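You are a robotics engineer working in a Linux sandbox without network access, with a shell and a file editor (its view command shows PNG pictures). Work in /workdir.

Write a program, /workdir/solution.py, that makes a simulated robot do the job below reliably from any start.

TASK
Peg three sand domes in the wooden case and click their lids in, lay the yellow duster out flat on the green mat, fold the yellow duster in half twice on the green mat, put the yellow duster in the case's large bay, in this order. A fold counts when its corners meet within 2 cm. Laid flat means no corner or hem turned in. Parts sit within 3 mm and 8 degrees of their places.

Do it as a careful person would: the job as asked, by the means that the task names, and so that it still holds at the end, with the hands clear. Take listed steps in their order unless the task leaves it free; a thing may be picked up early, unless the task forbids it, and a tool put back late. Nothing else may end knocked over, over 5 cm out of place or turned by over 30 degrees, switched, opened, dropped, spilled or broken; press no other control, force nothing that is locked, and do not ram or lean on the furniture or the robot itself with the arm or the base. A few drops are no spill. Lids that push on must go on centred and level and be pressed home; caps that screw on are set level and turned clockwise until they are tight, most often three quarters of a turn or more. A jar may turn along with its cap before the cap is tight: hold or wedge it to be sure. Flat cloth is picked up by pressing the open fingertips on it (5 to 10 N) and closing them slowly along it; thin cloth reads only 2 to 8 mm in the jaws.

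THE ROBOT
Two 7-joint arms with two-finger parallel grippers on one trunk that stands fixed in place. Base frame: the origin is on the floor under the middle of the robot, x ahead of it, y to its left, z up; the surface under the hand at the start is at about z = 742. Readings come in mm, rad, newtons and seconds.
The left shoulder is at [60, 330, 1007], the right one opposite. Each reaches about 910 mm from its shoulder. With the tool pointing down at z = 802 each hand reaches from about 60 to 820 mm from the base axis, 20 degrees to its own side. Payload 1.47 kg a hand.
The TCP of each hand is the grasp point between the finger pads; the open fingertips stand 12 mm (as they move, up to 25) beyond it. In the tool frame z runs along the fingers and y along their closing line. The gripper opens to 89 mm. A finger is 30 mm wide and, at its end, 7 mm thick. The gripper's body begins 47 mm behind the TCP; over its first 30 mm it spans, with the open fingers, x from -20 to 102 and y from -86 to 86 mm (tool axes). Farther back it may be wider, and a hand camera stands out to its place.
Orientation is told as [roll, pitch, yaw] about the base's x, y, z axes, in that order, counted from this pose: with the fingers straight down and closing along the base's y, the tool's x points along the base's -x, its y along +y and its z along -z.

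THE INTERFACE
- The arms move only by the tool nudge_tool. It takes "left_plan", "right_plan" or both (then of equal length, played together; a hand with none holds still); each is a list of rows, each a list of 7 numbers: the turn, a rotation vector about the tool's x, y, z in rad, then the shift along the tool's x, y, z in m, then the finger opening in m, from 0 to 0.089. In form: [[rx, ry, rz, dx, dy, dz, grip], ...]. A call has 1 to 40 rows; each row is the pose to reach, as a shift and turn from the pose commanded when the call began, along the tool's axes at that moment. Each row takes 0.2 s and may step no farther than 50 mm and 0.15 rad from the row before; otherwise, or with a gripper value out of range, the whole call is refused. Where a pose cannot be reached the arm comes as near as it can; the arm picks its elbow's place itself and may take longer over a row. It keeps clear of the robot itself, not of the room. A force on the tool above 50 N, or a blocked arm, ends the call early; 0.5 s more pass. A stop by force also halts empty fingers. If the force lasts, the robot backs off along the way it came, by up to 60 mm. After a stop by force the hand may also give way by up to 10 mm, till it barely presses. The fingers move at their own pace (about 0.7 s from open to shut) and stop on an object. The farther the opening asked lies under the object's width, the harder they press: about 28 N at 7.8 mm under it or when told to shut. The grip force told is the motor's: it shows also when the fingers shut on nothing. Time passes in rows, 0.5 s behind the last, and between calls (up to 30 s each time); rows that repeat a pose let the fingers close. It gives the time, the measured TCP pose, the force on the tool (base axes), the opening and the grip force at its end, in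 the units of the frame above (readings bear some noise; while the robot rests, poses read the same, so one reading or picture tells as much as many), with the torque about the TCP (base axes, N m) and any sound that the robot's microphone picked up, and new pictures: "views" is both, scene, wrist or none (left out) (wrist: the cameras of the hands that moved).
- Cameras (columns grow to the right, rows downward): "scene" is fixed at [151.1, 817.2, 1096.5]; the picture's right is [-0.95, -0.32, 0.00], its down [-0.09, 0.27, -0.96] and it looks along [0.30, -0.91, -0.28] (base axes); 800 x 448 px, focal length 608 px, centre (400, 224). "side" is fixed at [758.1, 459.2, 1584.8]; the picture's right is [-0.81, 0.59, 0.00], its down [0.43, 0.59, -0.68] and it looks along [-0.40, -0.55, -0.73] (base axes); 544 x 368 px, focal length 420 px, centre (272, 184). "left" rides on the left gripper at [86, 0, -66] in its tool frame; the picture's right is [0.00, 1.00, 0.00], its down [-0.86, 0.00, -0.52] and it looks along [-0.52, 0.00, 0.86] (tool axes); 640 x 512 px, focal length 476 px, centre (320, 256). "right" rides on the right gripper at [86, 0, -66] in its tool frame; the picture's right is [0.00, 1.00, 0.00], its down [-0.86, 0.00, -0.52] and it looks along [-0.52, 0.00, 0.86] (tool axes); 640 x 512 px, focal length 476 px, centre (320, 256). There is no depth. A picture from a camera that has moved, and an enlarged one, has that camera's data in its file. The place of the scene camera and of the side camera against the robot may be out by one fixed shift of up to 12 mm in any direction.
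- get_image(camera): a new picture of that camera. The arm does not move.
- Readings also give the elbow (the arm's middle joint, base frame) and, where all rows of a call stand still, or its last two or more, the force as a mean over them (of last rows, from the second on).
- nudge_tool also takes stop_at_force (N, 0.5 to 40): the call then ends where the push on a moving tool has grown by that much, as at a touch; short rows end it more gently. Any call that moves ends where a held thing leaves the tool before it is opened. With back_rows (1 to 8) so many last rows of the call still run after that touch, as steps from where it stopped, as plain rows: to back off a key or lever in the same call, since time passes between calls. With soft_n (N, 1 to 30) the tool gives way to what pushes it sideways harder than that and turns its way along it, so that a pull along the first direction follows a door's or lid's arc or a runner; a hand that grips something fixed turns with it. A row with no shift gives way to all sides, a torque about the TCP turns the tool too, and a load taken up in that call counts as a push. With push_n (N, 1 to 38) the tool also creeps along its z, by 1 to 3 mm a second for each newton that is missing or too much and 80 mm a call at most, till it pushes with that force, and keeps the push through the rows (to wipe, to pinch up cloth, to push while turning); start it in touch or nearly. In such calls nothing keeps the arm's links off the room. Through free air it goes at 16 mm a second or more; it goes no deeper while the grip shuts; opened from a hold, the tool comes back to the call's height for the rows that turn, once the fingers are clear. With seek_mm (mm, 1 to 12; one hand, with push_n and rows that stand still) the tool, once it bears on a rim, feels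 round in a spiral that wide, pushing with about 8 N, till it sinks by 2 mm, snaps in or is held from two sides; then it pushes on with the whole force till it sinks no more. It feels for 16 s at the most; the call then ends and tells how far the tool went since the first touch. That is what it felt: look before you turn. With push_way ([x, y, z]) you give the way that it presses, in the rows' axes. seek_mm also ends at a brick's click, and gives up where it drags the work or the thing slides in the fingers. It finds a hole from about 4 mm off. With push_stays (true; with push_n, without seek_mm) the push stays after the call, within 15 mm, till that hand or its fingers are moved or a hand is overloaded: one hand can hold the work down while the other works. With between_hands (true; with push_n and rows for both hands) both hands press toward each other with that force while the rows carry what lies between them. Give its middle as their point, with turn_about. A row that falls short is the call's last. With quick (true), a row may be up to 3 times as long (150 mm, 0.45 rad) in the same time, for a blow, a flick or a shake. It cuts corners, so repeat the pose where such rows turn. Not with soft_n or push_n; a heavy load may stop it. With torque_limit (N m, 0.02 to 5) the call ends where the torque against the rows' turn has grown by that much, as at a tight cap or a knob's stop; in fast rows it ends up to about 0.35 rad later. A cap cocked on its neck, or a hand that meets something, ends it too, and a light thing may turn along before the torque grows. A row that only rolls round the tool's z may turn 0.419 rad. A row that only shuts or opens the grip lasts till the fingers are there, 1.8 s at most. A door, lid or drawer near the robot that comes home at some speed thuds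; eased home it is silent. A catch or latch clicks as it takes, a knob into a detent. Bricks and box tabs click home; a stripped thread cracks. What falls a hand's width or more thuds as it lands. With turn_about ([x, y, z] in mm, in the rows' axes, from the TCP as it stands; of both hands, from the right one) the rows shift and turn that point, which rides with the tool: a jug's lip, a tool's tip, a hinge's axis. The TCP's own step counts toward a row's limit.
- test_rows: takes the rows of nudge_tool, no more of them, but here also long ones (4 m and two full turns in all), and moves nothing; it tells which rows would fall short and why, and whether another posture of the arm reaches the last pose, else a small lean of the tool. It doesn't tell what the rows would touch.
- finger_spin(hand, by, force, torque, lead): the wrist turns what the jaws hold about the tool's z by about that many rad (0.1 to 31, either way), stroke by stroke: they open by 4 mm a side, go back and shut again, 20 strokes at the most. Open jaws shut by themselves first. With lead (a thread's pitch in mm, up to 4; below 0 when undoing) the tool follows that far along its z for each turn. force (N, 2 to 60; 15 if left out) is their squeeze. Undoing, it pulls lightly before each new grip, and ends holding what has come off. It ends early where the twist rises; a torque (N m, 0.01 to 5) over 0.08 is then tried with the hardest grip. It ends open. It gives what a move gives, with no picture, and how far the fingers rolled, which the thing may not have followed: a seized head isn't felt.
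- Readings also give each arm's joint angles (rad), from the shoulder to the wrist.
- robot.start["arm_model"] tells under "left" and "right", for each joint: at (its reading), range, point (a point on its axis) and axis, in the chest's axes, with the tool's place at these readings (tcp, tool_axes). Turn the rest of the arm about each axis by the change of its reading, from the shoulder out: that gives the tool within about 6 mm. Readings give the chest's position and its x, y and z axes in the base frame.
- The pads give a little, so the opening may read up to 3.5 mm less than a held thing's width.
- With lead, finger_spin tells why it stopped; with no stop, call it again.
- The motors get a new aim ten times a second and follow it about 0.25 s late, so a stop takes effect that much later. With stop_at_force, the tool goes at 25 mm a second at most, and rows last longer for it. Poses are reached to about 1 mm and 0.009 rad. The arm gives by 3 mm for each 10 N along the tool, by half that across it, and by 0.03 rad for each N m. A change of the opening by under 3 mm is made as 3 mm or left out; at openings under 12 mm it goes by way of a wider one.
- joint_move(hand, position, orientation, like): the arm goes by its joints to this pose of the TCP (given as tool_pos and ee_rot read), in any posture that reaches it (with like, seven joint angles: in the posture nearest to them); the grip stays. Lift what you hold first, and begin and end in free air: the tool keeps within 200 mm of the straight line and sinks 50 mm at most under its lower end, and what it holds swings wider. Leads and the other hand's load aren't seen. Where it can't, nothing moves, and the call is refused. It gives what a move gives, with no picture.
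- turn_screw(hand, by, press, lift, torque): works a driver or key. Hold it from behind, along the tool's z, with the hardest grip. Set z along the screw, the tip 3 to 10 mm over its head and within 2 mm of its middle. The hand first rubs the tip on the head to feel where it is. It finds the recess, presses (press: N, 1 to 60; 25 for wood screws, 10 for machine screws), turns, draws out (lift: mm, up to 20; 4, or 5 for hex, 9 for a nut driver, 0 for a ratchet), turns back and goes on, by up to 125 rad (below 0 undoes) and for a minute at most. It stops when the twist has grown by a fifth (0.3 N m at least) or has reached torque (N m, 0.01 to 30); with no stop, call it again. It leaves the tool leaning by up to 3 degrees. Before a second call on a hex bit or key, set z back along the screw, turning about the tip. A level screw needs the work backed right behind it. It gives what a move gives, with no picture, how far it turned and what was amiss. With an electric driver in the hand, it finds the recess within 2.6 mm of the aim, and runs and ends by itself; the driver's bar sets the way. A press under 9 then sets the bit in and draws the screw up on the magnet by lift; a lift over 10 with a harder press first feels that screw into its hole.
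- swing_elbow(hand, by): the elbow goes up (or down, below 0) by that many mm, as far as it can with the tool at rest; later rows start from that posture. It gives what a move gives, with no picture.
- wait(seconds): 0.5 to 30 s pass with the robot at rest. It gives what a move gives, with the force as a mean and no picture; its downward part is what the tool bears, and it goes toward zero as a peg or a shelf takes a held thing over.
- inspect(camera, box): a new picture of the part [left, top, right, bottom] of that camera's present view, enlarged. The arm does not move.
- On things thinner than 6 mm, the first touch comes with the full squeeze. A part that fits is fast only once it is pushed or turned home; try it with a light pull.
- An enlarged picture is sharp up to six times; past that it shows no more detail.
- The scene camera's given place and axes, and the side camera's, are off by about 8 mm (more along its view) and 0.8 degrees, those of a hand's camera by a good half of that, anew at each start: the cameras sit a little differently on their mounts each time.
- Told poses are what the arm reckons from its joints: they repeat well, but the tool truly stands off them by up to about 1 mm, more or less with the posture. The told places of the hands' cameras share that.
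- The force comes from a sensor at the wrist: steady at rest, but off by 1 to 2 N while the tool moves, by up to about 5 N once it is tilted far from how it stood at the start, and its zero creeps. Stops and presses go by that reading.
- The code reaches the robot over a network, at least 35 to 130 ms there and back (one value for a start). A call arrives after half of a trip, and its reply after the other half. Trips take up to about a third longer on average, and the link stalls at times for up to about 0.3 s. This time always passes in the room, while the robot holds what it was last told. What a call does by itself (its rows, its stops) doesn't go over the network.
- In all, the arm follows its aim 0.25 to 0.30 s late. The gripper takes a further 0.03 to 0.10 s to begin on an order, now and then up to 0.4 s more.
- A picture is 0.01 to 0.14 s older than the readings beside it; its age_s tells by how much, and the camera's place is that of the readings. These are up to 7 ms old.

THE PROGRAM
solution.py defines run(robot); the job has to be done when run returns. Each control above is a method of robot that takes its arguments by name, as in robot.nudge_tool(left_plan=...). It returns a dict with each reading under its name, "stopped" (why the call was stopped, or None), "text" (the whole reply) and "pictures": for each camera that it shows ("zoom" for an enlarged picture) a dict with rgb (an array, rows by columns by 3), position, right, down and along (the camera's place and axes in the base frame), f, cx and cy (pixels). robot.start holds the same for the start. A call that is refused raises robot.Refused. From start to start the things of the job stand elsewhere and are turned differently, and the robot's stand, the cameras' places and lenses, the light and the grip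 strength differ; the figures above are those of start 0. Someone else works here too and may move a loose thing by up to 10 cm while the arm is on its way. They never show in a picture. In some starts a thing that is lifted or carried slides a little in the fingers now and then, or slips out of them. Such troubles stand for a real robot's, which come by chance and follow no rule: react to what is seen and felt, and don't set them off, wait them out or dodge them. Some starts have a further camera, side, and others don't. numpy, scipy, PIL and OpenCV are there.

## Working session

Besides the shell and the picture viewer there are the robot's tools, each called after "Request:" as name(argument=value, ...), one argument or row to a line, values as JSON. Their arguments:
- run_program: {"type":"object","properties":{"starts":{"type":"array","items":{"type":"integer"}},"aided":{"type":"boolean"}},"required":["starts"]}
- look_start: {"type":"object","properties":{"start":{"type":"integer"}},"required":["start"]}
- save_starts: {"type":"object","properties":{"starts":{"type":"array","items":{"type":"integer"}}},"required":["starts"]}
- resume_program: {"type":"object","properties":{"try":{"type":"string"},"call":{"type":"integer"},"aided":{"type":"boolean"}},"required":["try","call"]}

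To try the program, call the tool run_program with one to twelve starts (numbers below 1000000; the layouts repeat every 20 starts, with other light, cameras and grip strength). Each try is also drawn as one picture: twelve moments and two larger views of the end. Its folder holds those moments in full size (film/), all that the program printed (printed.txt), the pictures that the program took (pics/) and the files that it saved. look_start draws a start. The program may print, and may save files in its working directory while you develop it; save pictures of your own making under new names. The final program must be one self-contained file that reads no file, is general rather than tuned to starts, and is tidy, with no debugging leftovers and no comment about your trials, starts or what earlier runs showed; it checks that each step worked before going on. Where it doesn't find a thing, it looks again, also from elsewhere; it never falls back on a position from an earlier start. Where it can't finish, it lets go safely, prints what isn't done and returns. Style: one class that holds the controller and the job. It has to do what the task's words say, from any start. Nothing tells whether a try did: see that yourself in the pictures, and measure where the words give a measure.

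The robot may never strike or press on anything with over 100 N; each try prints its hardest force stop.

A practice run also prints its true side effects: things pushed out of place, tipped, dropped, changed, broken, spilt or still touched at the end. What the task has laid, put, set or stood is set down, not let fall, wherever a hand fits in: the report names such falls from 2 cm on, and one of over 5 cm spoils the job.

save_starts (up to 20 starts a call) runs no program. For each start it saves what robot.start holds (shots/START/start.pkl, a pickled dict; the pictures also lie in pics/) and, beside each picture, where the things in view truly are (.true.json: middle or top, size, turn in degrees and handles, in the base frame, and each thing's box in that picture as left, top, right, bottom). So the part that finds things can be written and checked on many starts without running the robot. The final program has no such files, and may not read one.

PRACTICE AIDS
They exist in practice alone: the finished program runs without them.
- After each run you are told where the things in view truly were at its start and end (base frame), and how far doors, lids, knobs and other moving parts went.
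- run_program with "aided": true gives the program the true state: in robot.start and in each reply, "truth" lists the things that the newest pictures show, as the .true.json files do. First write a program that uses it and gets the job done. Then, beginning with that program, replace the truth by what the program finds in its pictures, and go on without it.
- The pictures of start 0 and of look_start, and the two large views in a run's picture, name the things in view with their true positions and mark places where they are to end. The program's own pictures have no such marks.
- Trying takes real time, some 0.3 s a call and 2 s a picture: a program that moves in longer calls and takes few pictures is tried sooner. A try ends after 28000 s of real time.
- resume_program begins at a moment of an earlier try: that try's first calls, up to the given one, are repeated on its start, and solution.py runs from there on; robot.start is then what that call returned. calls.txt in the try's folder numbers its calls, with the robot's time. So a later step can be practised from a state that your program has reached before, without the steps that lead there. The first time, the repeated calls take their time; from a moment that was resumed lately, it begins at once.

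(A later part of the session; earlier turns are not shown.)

```bash
cd /workdir && ls src tools runs && wc -l src/* && cat src/e_fold.py
```

```text
runs:
002_start17
002_start2
003_start0
004_start0
004_start11
004_start16
004_start6
005_start0
005_start10
005_start14
005_start6
006_start0
006_start1
006_start11
006_start14
006_start16
006_start17
006_start3
006_start6
007_start0
007_start1
007_start10
007_start11
007_start14
007_start16
007_start17
007_start19
007_start3
007_start5
007_start6
007_start7
008_start5
009_start0
009_start1
009_start10
009_start14
009_start16
009_start17
009_start3
009_start5
009_start7
010_start17
011_start10
012_start10
013_start10
014_start10
015_start10
016_start0
016_start1
016_start11
016_start12
016_start13
016_start16
016_start17
016_start19
016_start2
016_start3
016_start4
016_start9
017_start0
017_start11
017_start13
017_start16
017_start17
017_start19
017_start2
017_start6
017_start9
018_start0
018_start17
018_start9
019_start0
019_start11
019_start13
019_start16
019_start17
019_start19
019_start2
019_start9
020_start20
020_start21
020_start22
020_start23
020_start25
020_start26
020_start30
020_start33
020_start34
020_start35
020_start37
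020_start38
021_start20
021_start21
021_start22
021_start23
021_start25
021_start26
021_start30
021_start33
021_start34
021_start35
021_start37
021_start38
022_start33
023_start33
024_start33

src:
a_head.py
a_solid.py
b_job.py
b_motion.py
c_fit.py
c_vision.py
d_0survey.py
d_1parts.py
e_cloth.py
e_fold.py
x_cloth.py
x_fold.py
x_full.py
x_parts.py
x_pinch.py
x_run.py
x_scoop.py
x_survey.py
y_state.py
z_debug.py

tools:
build.sh
cal.py
coarse.py
dims.py
dims2.py
fits.py
foldgeo.py
grasps.py
grid.py
kin.py
mock.py
mock2.py
mockfold.py
montage.py
pinches.py
pr.sh
prof.py
seq.py
spots.py
state.py
util.py
   142 src/a_head.py
    26 src/a_solid.py
     3 src/b_job.py
   280 src/b_motion.py
   116 src/c_fit.py
   133 src/c_vision.py
   192 src/d_0survey.py
   331 src/d_1parts.py
   413 src/e_cloth.py
   198 src/e_fold.py
    22 src/x_cloth.py
    26 src/x_fold.py
    45 src/x_full.py
    18 src/x_parts.py
    47 src/x_pinch.py
    13 src/x_run.py
     7 src/x_scoop.py
    42 src/x_survey.py
     2 src/y_state.py
    81 src/z_debug.py
  2137 total

    # ------------------------------------------------------------------ the duster: folding and stowing

    def hem_of(self, square, way):
        """The side of the folded or flat duster that faces this way, and the places where the hands take it."""
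        k = int(np.argmax((square.corners + np.roll(square.corners, -1, 0)) @ way))
        corners = np.roll(square.corners, -k, 0)
        left, right = sorted(corners[:2], key=lambda corner: corner[0] - corner[1])
        across = unit(left - right)
        return SimpleNamespace(ends={'left': left - across * INSET, 'right': right + across * INSET}, across=across,
                               outward={'left': across, 'right': -across}, inward=perp(unit(corners[1] - corners[0])), length=square.sides[1 - k % 2::2].mean())

    @staticmethod
    def pose_at(tip, attitude, opening=0):
        """The pose, or array of poses, with the fingertips' lowest edge at tip."""
        axes = axes_of(attitude)
        return SimpleNamespace(place=tip - axes[..., 2] * tip_length(opening) + UP * 15 * abs(axes[..., 2, :1]), attitude=attitude)

    def stance(self, tips, across, cants, yaws=None, weight=1):
        """The most upright attitudes in which both hands, their pads along across, pass through these fingertip places
        clear of each other and the room, and what they cost. They may lean along their pads, and by one of the cants."""
        choices = []
        for h in HANDS:
            near = yaws[h] if yaws else self.easy_yaw(h, tips[h][0])
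            turns = near + wrap(bearing(across) - near, np.pi) + np.pi * np.array([0] if yaws else [0, 1, -1])
            attitudes = np.array([(yaw, *(lean * across + cant))
                                  for yaw, lean, cant in itertools.product(turns, np.arange(-14, 15) * 0.05, cants)])
            poses = self.pose_at(np.tile(tips[h], (len(attitudes), 1)), np.repeat(attitudes, len(tips[h]), 0))
            lack = self.misfit(h, poses.place, poses.attitude).reshape(len(attitudes), -1).max(1)
            balls = self.arm(h, poses.place, poses.attitude).balls.reshape(len(attitudes), len(tips[h]), -1, 3)
            cost = weight * (attitudes[:, 1:] ** 2).sum(1) + lack / 15 + 0.01 * abs(attitudes[:, 0] - near)
            best = np.argsort(cost)[:40]
            choices.append((attitudes[best], cost[best], balls[best]))
        (left, left_cost, a), (right, right_cost, b) = choices
        gap = (norm(a[:, None, :, :, None] - b[None, :, :, None]) - RADII[:, None] - RADII).min((2, 3, 4))
        cost = left_cost[:, None] + right_cost + np.maximum(15 - gap, 0) / 30
        i, k = np.unravel_index(cost.argmin(), cost.shape)
        return SimpleNamespace(cost=cost[i, k], gap=gap[i, k], attitudes={'left': left[i], 'right': right[k]})

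    def outline_near(self, hand, place, onward, outward, name=None):
        """The points of the lying duster's outline that a hand sees round a place, measured from it along two ways."""
        pic = self.picture(hand, name)
        mask = self.duster_mask(pic)
        if mask is None:
            return np.zeros((0, 2))
        pixels = np.concatenate(cv2.findContours(mask, cv2.RETR_EXTERNAL, cv2.CHAIN_APPROX_NONE)[0])[:, 0]
        pixels = pixels[(pixels > 1).all(1) & (pixels < np.array(mask.shape[::-1]) - 2).all(1)]
        points = (on_plane(pic, pixels, TABLE + 2)[:, :2] - place) @ np.stack([onward, outward], 1)
        return points[(abs(points) < [50, 60]).all(1)]

    def corner_near(self, hand, guess, onward, outward, name=None):
        """The corner of the lying duster that points these two ways, taken round all its layers; None if unseen."""
        points = self.outline_near(hand, guess, onward, outward, name)
        if len(points) < 40:
            return None
        back = points[points.sum(1).argmax()] - points
        edges = [points[(back[:, 1 - k] > 2) & (back[:, 1 - k] < 32) & (back[:, k] < 9), k] for k in (0, 1)]
        return guess + np.percentile(edges[0], 80) * onward + np.percentile(edges[1], 80) * outward if min(map(len, edges)) > 8 else None

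    def scoop(self, hem, attitudes, layers, onward):
        """Takes a hem of so many layers by its faces: one finger pins it, the other sweeps its edge up from the mat.
        Gives the length of cloth in the jaws."""
        opening, gap = self.mode['scoop'][layers][0], self.mode['gap']
        inward = at(hem.inward, 0)
        hands = HANDS

        def pose(h):
            return self.pose_at(at(hem.ends[h], TABLE) + inward * (opening / 2 - gap), attitudes[h], opening)

        self.hover(dict.fromkeys(HANDS, opening), {h: [pose(h)] + onward[h] for h in HANDS}, 55)
        for attempt in range(3):
            for h in hands:
                corner = self.corner_near(h, hem.ends[h] + hem.outward[h] * INSET, -hem.inward, hem.outward[h], 'aim')
                self.log('aim', h, np.round(hem.ends[h] + hem.outward[h] * INSET, 1), None if corner is None else np.round(corner, 1))  #dbg
                if corner is not None:
                    hem.ends[h] = corner - hem.outward[h] * INSET
            self.gather({h: pose(h) for h in hands}, dict.fromkeys(HANDS, opening), dict.fromkeys(HANDS, inward))
            self.play({h: [(self.place[h] + inward * 15 + UP * 15, None, None)] for h in hands}, step=15)
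            if self.mode['film']: self.true_corners('scooped'); [self.zoom(h, self.fingertip(h), 40, 'scooped') for h in hands]  #dbg
            left_behind = {h: self.outline_near(h, hem.ends[h], -hem.inward, hem.outward[h], 'lifted') for h in hands}
            self.log('behind', {h: round(p[:, 0].max()) if len(p) else None for h, p in left_behind.items()})  #dbg
            hands = [h for h in hands if self.read(h, 'width') < 1.2 or (left_behind[h][:, 0] > -self.mode['behind']).sum() > 20]
            if not hands:
                return opening - gap
            self.log('MISS', hands)  #dbg
            holding = [h for h in hands if self.holds(h)]
            if holding:
                self.play({h: [(pose(h).place + inward * (opening / 2 - 6) + UP * 12, None, None)] for h in holding}, step=15)
                self.drop_hem(holding, -hem.inward, opening - gap)
            self.play({h: [(pose(h).place + UP * 55, None, opening)] for h in hands}, step=25)
            gap += 2
            opening += 2
        raise Trouble('a hem was not taken up')

    def carry(self, tips, attitudes, **options):
        """Takes what both hands hold through these fingertip places, turning them evenly to these attitudes."""
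        ways = {}
        for h in HANDS:
            between = np.linspace(self.attitude[h], attitudes[h], len(tips[h]) + 1)[1:]
            ways[h] = [(place, attitude, None) for place, attitude in zip(self.pose_at(np.array(tips[h]), between).place, between)]
        self.play(ways, **options)
        if not all(self.holds(h) for h in HANDS):
            raise Trouble('the duster slipped')

    def drop_hem(self, hands, onward, flap):
        """Opens the leading fingers, strokes the hem that stood in the jaws over forward and lifts the hands."""
        onward = at(onward, 0)
        self.play({h: [(self.place[h] + onward * w / 2, None, w) for w in (14, 22)] for h in hands}, hold=1)
        if self.mode['film']: self.true_corners('open')  #dbg
        self.shift(hands, onward * (flap - 3), step=8)
        if self.mode['film']: self.true_corners('swept'); [self.zoom(h, self.fingertip(h), 40, 'swept') for h in hands]  #dbg
        self.lift(hands, 45)

    def plan_fold(self, hem, layers):
        """The way of a fold whose crease lies as far from the hem as the hands can follow. Short of half the length,
        the opposite hem is drawn nearer while the hands rise."""
        opening, cant = self.mode['scoop'][layers]
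        half = hem.length / 2
        arm = half - opening + 10
        arc = [(-68, arm + 5), (0.15 * arm, 0.85 * arm), (0.52 * arm, 0.6 * arm), (arm - 15, 30), (arm, 6 + 2 * layers), (arm + 35, 50)]
        taking = self.stance({h: np.array([at(end + hem.inward * u, TABLE + z) for u, z in ((10, 0), (40, 45))]) for h, end in hem.ends.items()},
                             hem.across, [hem.inward * cant], weight=4)
        yaws = {h: taking.attitudes[h][0] for h in HANDS}
        plans = []
        for crease in np.arange(half, -30, -20):
            tips = {h: np.array([at(end + hem.inward * (crease + u), TABLE + z) for u, z in arc]) for h, end in hem.ends.items()}
            bulge = np.array([end + hem.inward * (crease - 20) for end in hem.ends.values()])
            if bulge[:, 0].min() > self.mat[0] and (self.ground(np.linspace(*bulge, 9), 0) == TABLE).all():
                rising = self.stance({h: tips[h][:1] for h in HANDS}, hem.across, [0, -0.15 * hem.inward], yaws)
                laying = self.stance({h: tips[h][2:] for h in HANDS}, hem.across, [0], yaws)
                plans.append(SimpleNamespace(cost=taking.cost / 4 + rising.cost + laying.cost + (half - crease) / 1500, taking=taking.attitudes,
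                                             rising=rising.attitudes, laying=laying.attitudes, tips=tips, note=[self.brief(x) for x in (taking, rising, laying)],
                                             meeting={h: end + hem.inward * (crease + half) for h, end in hem.ends.items()}))
        plan = min(plans, key=lambda plan: plan.cost, default=None)
        if plan is None or plan.cost > 4:
            raise Trouble('the fold is out of reach')
        return plan

    def fold(self, square, way, layers):
        """Folds the side that faces this way onto the opposite one, aiming at the corners that the hands see there."""
        hem = self.hem_of(square, way)
        plan = self.plan_fold(hem, layers)
        tips = plan.tips
        self.log('FOLD', layers, *plan.note, np.round(tips['left'][[0, 4]]).tolist())  #dbg
        if self.mode['film']: self.true_corners('before')  #dbg
        flap = self.scoop(hem, plan.taking, layers, {h: [self.pose_at(tips[h][0], plan.rising[h]), self.pose_at(tips[h][-1], plan.laying[h])] for h in HANDS})
        span = norm(self.fingertip('left') - self.fingertip('right')) + self.mode['taut']
        for h in HANDS:
            tips[h][:, :2] += hem.outward[h] * (span - norm(plan.meeting['left'] - plan.meeting['right'])) / 2
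        self.carry({h: tips[h][:1] for h in HANDS}, plan.rising, step=25)
        self.carry({h: tips[h][1:3] for h in HANDS}, plan.laying, step=25, hold=1)
        guess = {h: plan.meeting[h] + hem.outward[h] * INSET for h in HANDS}
        seen = {h: self.corner_near(h, guess[h], hem.inward, hem.outward[h], 'corner') for h in HANDS}
        self.log('corners', {h: (np.round(guess[h]).tolist(), None if seen[h] is None else np.round(seen[h], 1).tolist()) for h in HANDS})  #dbg
        if self.mode['film']: self.true_corners('look')  #dbg
        off = {h: seen[h] - guess[h] for h in HANDS if seen[h] is not None}
        left, right = (guess[h] + off.get(h, sum(off.values(), np.zeros(2))) for h in HANDS)
        across = unit(left - right)
        onward = perp(across) * np.sign(perp(across) @ hem.inward)
        ends = {h: (left + right) / 2 + s * across * span / 2 - onward * (flap - self.mode['short']) for h, s in zip(HANDS, (1, -1))}
        self.carry({h: [at(ends[h] - onward * 15, tips[h][3, 2]), at(ends[h], tips[h][4, 2])] for h in HANDS}, plan.laying, step=14, hold=1)
        self.say('end', HANDS)  #dbg
        if self.mode['film']: self.true_corners('end')  #dbg
        self.drop_hem(HANDS, onward, flap)

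    def stow(self, square, way):
        """Hangs the folded duster by the hems that face this way, and lays it in the bay from the far wall on."""
        hem = self.hem_of(square, way)
        opening, cant = self.mode['scoop'][4]
        hanging = hem.length - opening + 10
        up = {h: np.array([at(end + hem.inward * u, TABLE + z) for u, z in ((10, 0), (50, 45), (hanging - 30, hanging), (hanging - 30, hanging + 60))])
              for h, end in hem.ends.items()}
        across = perp(heading(self.case[2]))

        def down(span):
            return {h: np.array([at(placed([BAY_OFFSET + BAY_HALF - 28 - u, s * span / 2], self.case), CASE_FLOOR + z) for u, z in (
                (0, hanging + 54), (0, hanging + 8), (0.35 * hanging, 0.72 * hanging), (hanging - 30, 36), (hanging - 10, 14))])
                    for h, s in zip(HANDS, (1, -1))}

        tips = down(norm(hem.ends['left'] - hem.ends['right']))
        taking = self.stance(up, hem.across, [hem.inward * cant], weight=4)
        yaws = {h: taking.attitudes[h][0] + wrap(bearing(across) - bearing(hem.across)) for h in HANDS}
        hang = self.stance({h: tips[h][:3] for h in HANDS}, across, np.outer([0, -0.2, -0.4, -0.6], perp(across)), yaws)
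        laying = self.stance({h: tips[h][3:] for h in HANDS}, across, [0], yaws)
        self.log('STOW', *map(self.brief, (taking, hang, laying)))  #dbg
        if self.mode['film']: self.true_corners('before')  #dbg
        flap = self.scoop(hem, taking.attitudes, 4, {h: [self.pose_at(up[h][-1], taking.attitudes[h]), self.pose_at(tips[h][0], hang.attitudes[h]),
                                                         self.pose_at(tips[h][-1], laying.attitudes[h])] for h in HANDS})
        tips = down(norm(self.fingertip('left') - self.fingertip('right')))
        self.carry({h: [self.fingertip(h) + tip - up[h][1] for tip in up[h][2:]] for h in HANDS}, taking.attitudes, step=25)
        if self.mode['film']: self.true_corners('up'); self.peek(self.fingertip('left') - UP * 80, 110, 'up')  #dbg
        self.carry({h: tips[h][:1] for h in HANDS}, hang.attitudes, step=25, hold=4)
        self.carry({h: tips[h][1:3] for h in HANDS}, hang.attitudes, step=15)
        if self.mode['film']: self.peek(self.fingertip('left') - UP * 50, 110, 'down')  #dbg
        self.carry({h: tips[h][3:] for h in HANDS}, laying.attitudes, step=15, hold=1)
        self.say('end', HANDS)  #dbg
        if self.mode['film']: self.true_corners('end'); self.peek(self.fingertip('left') + [60, 0, 0], 100, 'end')  #dbg
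        self.drop_hem(HANDS, -heading(self.case[2]), flap - 6)
```

```bash
cd /workdir && cat src/e_cloth.py
```

```text
    # ------------------------------------------------------------------ the duster: looking and pinching

    def rest_pose(self, hand):
        side = 1 if hand == 'left' else -1
        place = np.array([480.0, self.case[1] + 290 if side > 0 else max(self.wall + 230, self.case[1] - 400), 1040.0])
        return place, np.array([self.easy_yaw(hand, place), 0, 0]), 89

    def find_duster(self, name='top'):
        """Looks down on the mat beside the case, and again from elsewhere until the whole duster shows."""
        over = np.array([self.near_x + 180, self.case[1] - 305])
        for attempt in range(5):
            pose = self.view_pose('right', at(over, TABLE), 560, -1.5 * np.pi)
            self.travel({'left': self.rest_pose('left'), 'right': (*pose, 89)}, 860)
            for h in HANDS:
                self.tidy_arm(h)
            self.open_wide('right')
            shape = self.duster_shape(self.picture('right', name))
            self.cloth_truth()  #dbg
            if shape is not None and shape.cut is None:
                return shape
            self.log('look again', None if shape is None else shape.cut)  #dbg
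            aim = shape.cut if shape is not None else self.case[:2] + [100 * attempt - 100, -100]
            over = over + unit(aim - over) * 90
        raise Trouble('the duster is not to be seen whole')

    @staticmethod
    def spot(xy, ridge, inward, opening=40, play=0.0, lean=0.0, cant=0.0, least=1.8, anchored=False, spread=False):
        """A place to pinch: the way its ridge will run (give or take play), the way into the cloth, the hand's lean
        along the ridge and into the cloth, and the least thickness to expect. Anchored, the inner finger stays put;
        with spread the ridge is smoothed out afterwards."""
        return SimpleNamespace(xy=xy, ridge=ridge, inward=inward, opening=opening, play=play, lean=lean, cant=cant,
                               least=least, anchored=anchored, spread=spread, shut=xy + anchored * inward * opening / 2)

    def pinch_poses(self, hand, spot):
        """The ways in which a hand can stand on a spot with its fingers' faces along the spot's ridge."""
        found = []
        easy = self.easy_yaw(hand, spot.xy)
        tips = UP * tip_length(spot.opening)
        fingers = tips + [[x, s * (spot.opening / 2 + y), z] for x in (-16, 16) for s in (-1, 1) for y, z in ((8, 0), (20, -25))]
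        for half_turn, off in itertools.product((0, 1, -1), (0, 0.25, -0.25, 0.5, -0.5, 0.8, -0.8, 1.2, -1.2, 1.57)):
            if abs(off) <= spot.play:
                yaw = easy + wrap(spot.ridge - easy, np.pi) + half_turn * np.pi + off
                cant = spot.cant * spot.inward
                pose = self.best_pose(hand, at(spot.xy, TABLE), yaw, cant + spot.lean * heading(spot.ridge + off),
                                      cant + np.outer(np.arange(-12, 16) * -0.05, heading(yaw)))
                pose.cost = 2 * pose.cost + abs(off) + 0.15 * abs(yaw - easy)
                axes = axes_of(pose.attitude)
                pose.place = pose.place + axes @ (FINGERTIP - tips)
                outer = pose.place + fingers @ axes.T
                if pose.lack < 6 and (self.ground(outer[:, :2], 6) <= np.maximum(outer[:, 2], TABLE)).all():
                    found.append(pose)
        return sorted(found, key=lambda pose: pose.cost)[:5]

    def hover(self, openings, ways, clear=45):
        """Brings the hands over the first poses of their ways, ready to follow them."""
        self.travel({h: (*self.free_pose(h, way[0].place + UP * clear, way[0].attitude), openings[h]) for h, way in ways.items()}, 850)
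        for h, way in ways.items():
            self.mind_elbow(h, [(pose.place, pose.attitude) for pose in way] + [(way[-1].place + UP * 60, way[-1].attitude)])

    def gather(self, poses, openings, drifts):
        """Presses the open fingertips down at these poses, shuts them slowly and lifts them a little. Meanwhile each
        hand moves by its drift times the way of a finger."""
        hands = list(poses)
        self.play({h: [(pose.place + UP * 25, pose.attitude, openings[h]), (pose.place + UP * 5, None, None)]
                   for h, pose in poses.items()}, step=25)
        self.shift(hands, 0, push_n=8, hold=3)
        self.say('press', hands)  #dbg
        steps = int(max(openings[h] for h in hands) // 9)
        self.play({h: [(self.place[h] + drifts[h] * (openings[h] - w) / 2, None, w)
                       for w in np.linspace(openings[h], 12, steps)[1:]] for h in hands}, hold=1, push_n=8)
        stalled = hands
        for rise, drift in ((self.mode['rise'], 5), (3, 0), (3, 0)):
            self.play({h: [(self.place[h] + UP * rise + drifts[h] * drift, None, 7), (None, None, None), (None, None, 0)] for h in stalled})
            self.say('shut', stalled)  #dbg
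            stalled = [h for h in stalled if self.read(h, 'finger_force') < 14 and self.read(h, 'width') > 5]
            if not stalled:
                break
        self.lift(hands, 25)
        self.say('lifted', hands)  #dbg

    def pinch(self, spots, ways, clear=45):
        """Pinches up a ridge of cloth at each spot; a hand that misses tries again, wider and farther in."""
        hands = list(spots)
        self.hover({h: spots[h].opening for h in hands}, ways, clear)
        for h, spot in spots.items():
            spot.outer = -np.sign(axes_of(ways[h][0].attitude)[:2, 1] @ spot.inward)
        for attempt in range(3):
            self.gather({h: SimpleNamespace(place=ways[h][0].place + at(spots[h].inward * 4 * attempt, 0), attitude=ways[h][0].attitude)
                         for h in hands}, {h: min(spots[h].opening + 8 * attempt, 88) for h in hands},
                        {h: -self.outward(h, spots[h]) * spots[h].anchored for h in hands})
            hands = [h for h in hands if self.read(h, 'width') < 1.8]
            if not hands:
                return
            self.log('MISS', hands)  #dbg
            thin = {h: spots[h] for h in hands if self.holds(h)}
            if thin:
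                self.shift(thin, -UP * 24, step=13)
                self.spread(thin)
        raise Trouble('a pinch missed')

    def outward(self, hand, spot):
        return axes_of(self.attitude[hand])[:, 1] * spot.outer

    def lift(self, hands, by):
        """Raises the hands, also where something slips from them on the way."""
        try:
            self.shift(hands, UP * by, step=15)
        except Trouble as trouble:
            if 'left the tool' not in str(trouble):
                raise

    def holds(self, hand):
        return self.grip[hand] < 5 and self.read(hand, 'width') > 0.6

    def spread(self, spots):
        """Undoes pinches: the fingers press and open, the outer one alone where the spot is to be spread outward."""
        self.shift(spots, 0, push_n=4, hold=3)
        self.play({h: [(self.place[h] + self.outward(h, spot) * spot.spread * w / 2, None, w)
                       for w in np.linspace(14, min(spot.opening + 8, 89), 4)] for h, spot in spots.items()}, hold=1, push_n=4)

    def release(self, spots, onward):
        """Lets go of cloth that lies: ridges are spread out, or else tipped over in the way of the drag."""
        spread = {h: spot for h, spot in spots.items() if spot.spread}
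        rest = {h: spot for h, spot in spots.items() if not spot.spread}
        self.play({h: [(self.place[h] - UP * 10 - self.outward(h, spot) * self.mode['tuck'] * spot.spread, None, None)]
                   for h, spot in spots.items()}, step=7)
        if spread:
            self.spread(spread)
        if rest:
            self.play({h: [(None, None, 20), (self.place[h] + UP * 6, None, None),
                           (self.place[h] + at(onward * spot.opening * 0.55, 9), None, None)] for h, spot in rest.items()}, step=14)
        self.lift(list(spots), 45)

    def let_go(self):
        """Lays whatever cloth the hands still hold on the middle of the mat, opens them and lifts them clear."""
        holding = [h for h in HANDS if self.holds(h)]
        if len(holding) == 1 and self.fingertip(holding[0])[2] > TABLE + 120:
            other = HANDS[holding[0] == 'left']
            self.travel({other: self.rest_pose(other)}, 860)
            above = at([self.near_x + 170, self.left_y - 130], self.fingertip(holding[0])[2])
            pose = self.best_pose(holding[0], above, self.attitude[holding[0]][0])
            self.play({holding[0]: [(pose.place, pose.attitude, None)]}, step=35)
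        for h in holding:
            tip = self.fingertip(h)
            pose = self.best_pose(h, at(tip, self.ground(tip[:2], 25) + 25), self.attitude[h][0])
            self.play({h: [(pose.place, pose.attitude, None)]}, step=35)
        for h in holding:
            self.shift([h], 0, grip=30, hold=1)
            self.lift([h], 45)

    # ------------------------------------------------------------------ the duster: laying

    def lay_by_one(self, spot):
        """Hangs the duster from one spot and drags it out on the mat, so that a corner trails on the left.
        Gives the place where the hand let go, or None if the spot is out of reach."""
        start, end = np.array([self.near_x + 50, self.left_y - 15]), np.array([self.near_x + 290, self.left_y - 360])
        best = None
        for pose in self.pinch_poses('right', spot):
            yaw = pose.attitude[0]
            turn = np.clip(self.easy_yaw('right', end) - yaw, -1, 1)
            way = [self.best_pose('right', tip, yaw + turn * s) for s, tip in
                   ((0.2, at(spot.xy, TABLE + 230)), (1, at(start, TABLE + 455)),
                    (1, at((start + end) / 2, TABLE + 230)), (1, at(end, TABLE + 18)))]
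            cost = pose.cost + sum(p.cost for p in way) / 4
            if max(p.lack for p in way) < 15 and (best is None or cost < best[0]):
                best = cost, pose, way
        if best is None:
            return None
        _, pose, way = best
        self.pinch({'right': spot}, {'right': [pose] + way}, clear=90)
        self.play({'right': [(p.place, p.attitude, None) for p in way[:2]]}, hold=2)
        self.play({'right': [(p.place, p.attitude, None) for p in way[2:]]}, step=38)
        self.say('laid', ['right'])  #dbg
        self.release({'right': spot}, unit(end - start))
        return end

    @staticmethod
    def lay(middle, angle, drag, length, longest=0.0, from_left=False, floor=TABLE, lean=0.0, clear=0.0):
        """Where a two-handed lay ends, the way it is dragged, and the length that hangs below the hands."""
        return SimpleNamespace(middle=np.asarray(middle, float), angle=angle, drag=np.asarray(drag, float), length=length,
                               longest=longest, from_left=from_left, floor=floor, lean=lean, clear=clear)

    @staticmethod
    def stations(held, lay, span):
        """The stations from the pinch up to where the cloth hangs, and from there down to where it lies."""
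        middle, angle = (held['left'] + held['right']) / 2, bearing(held['left'] - held['right'])
        turn = wrap(lay.angle - angle)
        end = lay.middle - heading(lay.angle) * (span / 2 if lay.from_left else 0)
        hang = end - lay.drag * (lay.length + (10 if lay.clear else 30))
        top = lay.floor + lay.length + 22 + lay.clear
        up = [(middle + (hang - middle) * onward ** 2, angle + turn * onward, TABLE + 25 + (top - TABLE - 25) * rise, turn * onward)
              for onward, rise in (((0, 0.6), (0.2, 1), (0.7, 1), (1, 1)) if lay.clear else ((0.25, 0.34), (0.5, 0.68), (0.75, 1), (1, 1)))]
        down = [(hang + (end - hang) * s, angle + turn, lay.floor + height, turn) for s, height in
                ((0, lay.length + 22), (0.33, lay.length * 0.7), (0.66, lay.length * 0.36), (0.9, 28), (1, 13))]
        return up, down

    def pair_way(self, yaws, stations, span, lean):
        """Both hands' poses at stations (middle, direction from right to left, height, turn from the pinch)."""
        way = {}
        for h, sign in zip(HANDS, (1, -1)):
            if h in yaws:
                way[h] = [self.best_pose(h, at(middle + sign * heading(angle) * span / 2, z), yaws[h] + turn,
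                                         -sign * lean * heading(angle)) for middle, angle, z, turn in stations]
        return way

    def plan_pair(self, spots, lay=None):
        """Chooses how two hands stand on their spots so that both can follow the whole lay; None if they cannot."""
        held = {h: spots[h].shut for h in HANDS}
        near = norm(held['left'] - held['right'])
        choices = {}
        for h in HANDS:
            choices[h] = []
            for pose in self.pinch_poses(h, spots[h]):
                way = [pose]
                for part, span in enumerate((near, max(near, lay.longest - 8)) if lay else ()):
                    way += self.pair_way({h: pose.attitude[0]}, self.stations(held, lay, span)[part], span, lay.lean)[h]
                if max(p.lack for p in way) < 15:
                    choices[h].append((pose.cost + np.mean([p.cost for p in way]), way))
        best = None
        for (left_cost, left), (right_cost, right) in itertools.product(*choices.values()):
            gap = min(self.arms_gap(a, b) for a, b in zip(left, right))
            cost = left_cost + right_cost + max(20 - gap, 0) / 20
            if gap > -10 and (best is None or cost < best.cost):
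                best = SimpleNamespace(cost=cost, gap=gap, spots=spots, lay=lay, ways={'left': left, 'right': right})
        return best

    def lay_by_two(self, plan, slack=1.0):
        """Pinches, hangs the duster taut between the hands and drags it down onto its place."""
        spots, lay = plan.spots, plan.lay
        self.log('plan cost %.2f gap %.0f' % (plan.cost, plan.gap))  #dbg
        self.pinch(spots, plan.ways)
        yaws = {h: plan.ways[h][0].attitude[0] for h in HANDS}
        held = {h: self.fingertip(h)[:2] for h in HANDS}
        span = norm(held['left'] - held['right']) - slack

        def follow(stations, **options):
            way = self.pair_way(yaws, stations, span, lay.lean)
            self.play({h: [(p.place, p.attitude, None) for p in way[h]] for h in HANDS}, **options)
            if not all(self.holds(h) for h in HANDS):
                raise Trouble('the duster slipped')

        up = self.stations(held, lay, max(span, lay.longest - 40))[0]
        follow(up, step=40, hold=1)
        self.say('up', HANDS)  #dbg
        if lay.longest > span:
            slack, span = span, lay.longest
            follow(up[-1:], stop_at_force=2.5)
            self.say('taut from %.0f to %.0f' % (slack, norm(self.fingertip('left') - self.fingertip('right'))), HANDS)  #dbg
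            span = max(slack, norm(self.fingertip('left') - self.fingertip('right')) - 8)
        down = self.stations(held, lay, span)[1]
        follow(down[:1], hold=2)
        if self.mode['film']: self.picture('left', 'hang'); self.picture('right', 'hang'); self.cloth_truth()  #dbg
        follow(down[1:], step=32)
        self.say('laid', HANDS)  #dbg
        self.release(spots, lay.drag)

    def both_ways(self, a, b):
        """Two places as (left hand's, right hand's), the likelier order first."""
        middle = (a.point + b.point) / 2
        across = perp(sum(unit(middle - self.shoulder[h][:2]) for h in HANDS))
        return [(a, b), (b, a)][::1 if (a.point - b.point) @ across > 0 else -1]

    # ------------------------------------------------------------------ the duster: unfolding

    def tip_near(self, shape, index):
        """The outline's tip at this index, or a blunt one made there."""
        point = shape.line[index]
        near = [t for t in shape.tips if norm(t.point - point) < 22]
        if not near:
            near = [SimpleNamespace(index=index, point=point, real=0.0, blunt=10.0, inward=unit(shape.centre - point))]
            shape.tips += near
        return min(near, key=lambda t: norm(t.point - point))

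    def plan_ends(self, shape, head):
        """A lay by the corner that trailed behind one hand and by the duster's other end."""
        first = self.tip_near(shape, np.argmax(norm(shape.line - head)))
        last = self.tip_near(shape, np.argmax(norm(shape.line - first.point)))
        for left, right in self.both_ways(first, last):
            across = unit(left.point - right.point)
            spots = {h: self.spot(t.point + unit(t.inward + s * across) * 28, bearing(across), s * across, play=1.57)
                     for h, t, s in (('left', left, -1), ('right', right, 1))}
            plan = self.plan_pair(spots, self.lay([self.near_x + 25, self.left_y - 20], np.pi / 2, [-1, 0], 0.92 * SIDE,
                                                  1.35 * SIDE, from_left=True))
            if plan:
                plan.likely = [(np.array([1, 0]), 1.0)] + [
                    (unit([-0.3, s]), 0.8 if t is first else 0.35) for t, s in ((left, 1), (right, -1))]
                return plan
        return None

    def plan_hem(self, shape, likely):
        """A lay by two neighbouring corners. The outline's tips may be where a fold meets a hem; likely tells in
        which ways the last lay has put true corners outermost, and how surely."""
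        openness = np.clip((shape.area / DUSTER.prod() - 0.5) / 0.3, 0.25, 0.8)
        known = [(self.tip_near(shape, np.argmax(shape.line @ way)), value) for way, value in likely]
        for tip in shape.tips:
            tip.trust = max([openness * tip.real] + [value + 0.3 * tip.real for t, value in known if t is tip])
        found = []
        for a, b in itertools.permutations(shape.tips, 2):
            between = np.roll(shape.line, -a.index, 0)[:(b.index - a.index) % len(shape.line)]
            chord = norm(b.point - a.point)
            if 0.6 * SIDE < chord < 1.12 * SIDE and 2 * len(between) < 1.4 * chord:
                bow = abs(cross(between - a.point, unit(b.point - a.point))).max()
                found.append((a.trust + b.trust - bow / 80 - max(abs(chord - 0.97 * SIDE) - 20, 0) / 100, a, b))
        for score, a, b in sorted(found, key=lambda f: -f[0]):
            self.log('hem', np.round(a.point), np.round(b.point), round(score, 2), round(a.real, 1), round(b.real, 1))  #dbg
            inward = perp(unit(b.point - a.point))
            plans = [self.plan_drag(left, right, inward) for left, right in self.both_ways(a, b) if score > 0.7]
            if any(plans):
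                return min(filter(None, plans), key=lambda plan: plan.cost + 0.5 * plan.lay.drag[0])
        return None

    def plan_drag(self, left, right, inward):
        """A lay with the hem ahead and the same face up: turned over, the duster would keep its hem folded back."""
        across = unit(left.point - right.point)
        onward = np.sign(cross(across, inward))
        spots = {'left': self.corner_spot(left, -across, inward), 'right': self.corner_spot(right, across, inward)}
        x = self.near_x + 15 if onward < 0 else max(self.near_x - 25, self.mat[0] + 20) + SIDE + 15
        plan = self.plan_pair(spots, self.lay([x, self.left_y - SIDE / 2 - 8], np.pi / 2, [onward, 0], SIDE - 15, SIDE - 20))
        if plan:
            plan.likely = [(unit([-onward, s]), 0.7) for s in (0.8, -0.8)] + [
                (unit([onward, s]), min(0.4, 0.4 * tip.trust)) for tip, s in ((left, 1), (right, -1))]
        return plan

    def corner_spot(self, tip, along, inward):
        kind, w = self.mode['ridge'], self.mode['opening']
        if tip.real > 0.5 and kind == 'across':
            return self.spot(tip.corner + along * (10 + w / 2) + inward * 15, bearing(inward), along, w, play=0.5, anchored=True, spread=True)
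        if tip.real > 0.5 and kind == 'along':
            return self.spot(tip.corner + along * 17 + inward * (10 + w / 2), bearing(along), inward, w, play=0.5, spread=True)
        if tip.real > 0.5:
            into = unit(along + inward)
            return self.spot(tip.corner + into * (17 + w / 2), bearing(perp(into)), into, w, play=0.8, anchored=True, spread=True)
        into = unit(2 * tip.inward + inward + along)
        return self.spot(tip.point + into * 32, bearing(perp(into)), into, play=1.2, anchored=True, spread=True)

    def single_spots(self, shape):
        """Spots to hang the duster from: the outline's far tips, then any part of its rim."""
        for tip in sorted(shape.tips, key=lambda t: -norm(t.point - shape.centre) * self.random.uniform(0.6, 1)):
            yield self.spot(tip.point + tip.inward * 26, bearing(tip.inward), tip.inward, play=1.57)
        for point in sorted(shape.line[::15], key=lambda p: norm(p - [450, self.left_y - 150])):
            inward = unit(shape.centre - point)
            yield self.spot(point + inward * 26, bearing(inward), inward, play=1.57)

    def pull_hem(self, square, way):
        """Presses two fingertips on the corners of the hem that faces this way, and draws them outward and apart."""
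        k = int(np.argmax((square.corners + np.roll(square.corners, -1, 0)) @ way))
        corners = np.roll(square.corners, -k, 0)
        inward = perp(unit(corners[1] - corners[0]))
        ends = [SimpleNamespace(point=p, blunt=b) for p, b in zip(corners[:2], np.roll(square.blunt, -k))]
        left, right = self.both_ways(*ends)[0]
        across = unit(left.point - right.point)
        spots = {h: self.spot(end.point + unit(inward - s * across) * (17 + end.blunt), bearing(inward), inward, 0, play=0.8)
                 for h, end, s in (('left', left, 1), ('right', right, -1))}
        plan = self.plan_pair(spots)
        if plan is None:
            return False
        room = corners[:2, 0].min() - self.near_x + 5 if way[0] < 0 else self.near_x + 410 - corners[:2, 0].max()
        onward = -inward * np.clip(room, 0, 75)
        apart = across * (max(square.sides[k - 2] - square.sides[k], 0) + left.blunt + right.blunt + 8) / 2
        for h, s in zip(HANDS, (1, -1)):
            attitude = plan.ways[h][0].attitude
            plan.ways[h].append(self.best_pose(h, at(spots[h].xy + onward + s * apart, TABLE), attitude[0], attitude[1:],
                                               np.outer(np.arange(-15, 16) * 0.05, heading(attitude[0]))))
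        self.hover(dict.fromkeys(HANDS, 0), plan.ways)
        self.play({h: [(start.place + UP * 5, start.attitude, None)] for h, (start, _) in plan.ways.items()}, step=22)
        self.shift(HANDS, 0, push_n=4, hold=3)
        self.say('press', HANDS)  #dbg
        self.play({h: [(self.place[h] + end.place - start.place, end.attitude, None)] for h, (start, end) in plan.ways.items()},
                  step=12, hold=1, push_n=4)
        self.say('pulled', HANDS)  #dbg
        self.lift(HANDS, 45)
        return True

    @staticmethod
    def flaw(square):
        """By how many mm the outline falls short of that of a flat rectangle."""
        if square is None:
            return np.inf
        return max(square.wavy, square.blunt.max() - 2, abs(square.sides[:2] - square.sides[2:]).max() / 2, square.skew / 5,
                   DUSTER.sum() + 4 - square.sides.sum() / 2)

    def flatten(self):
        """Works the duster open by turns of hanging and dragging it, then smooths it; gives its outline."""
        head, likely, pulls, tries = None, [], [1, -1], 0
        for _ in range(self.mode['rounds']):
            try:
                shape = self.find_duster()
                square = self.square_of(shape)
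                flaw = self.flaw(square)
                self.log('ROUND after %.0f' % flaw, 'area', round(shape.area), square and ('sides', np.round(square.sides).tolist(), 'wavy', round(square.wavy), 'blunt', np.round(square.blunt).tolist(), 'skew', round(square.skew)))  #dbg
                if flaw < 7:
                    return square
                if pulls and flaw < (15 if pulls[0] < 0 else 55) + 10 and self.pull_hem(square, np.array([pulls.pop(0), 0])):
                    self.log('DO pull')  #dbg
                    continue
                tries = 0 if shape.area > 0.7 * DUSTER.prod() else tries
                if head is not None:
                    plan, slack = self.plan_ends(shape, head), 25
                else:
                    plan, slack = self.plan_hem(shape, likely) if tries < 3 else None, 4
                self.log('DO', 'one' if plan is None else 'hem%+d' % plan.lay.drag[0] if head is None else 'ends')  #dbg
                head, likely, pulls = None, [], []
                if plan:
                    tries += 1
                    self.lay_by_two(plan, slack)
                    likely, pulls = plan.likely, [1, -1] if plan.lay.drag[0] < 0 else []
                else:
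                    tries = 0
                    head = next((end for end in map(self.lay_by_one, self.single_spots(shape)) if end is not None), None)
            except Trouble as trouble:
                self.log('TROUBLE', trouble)  #dbg
                self.let_go()
        return None
```

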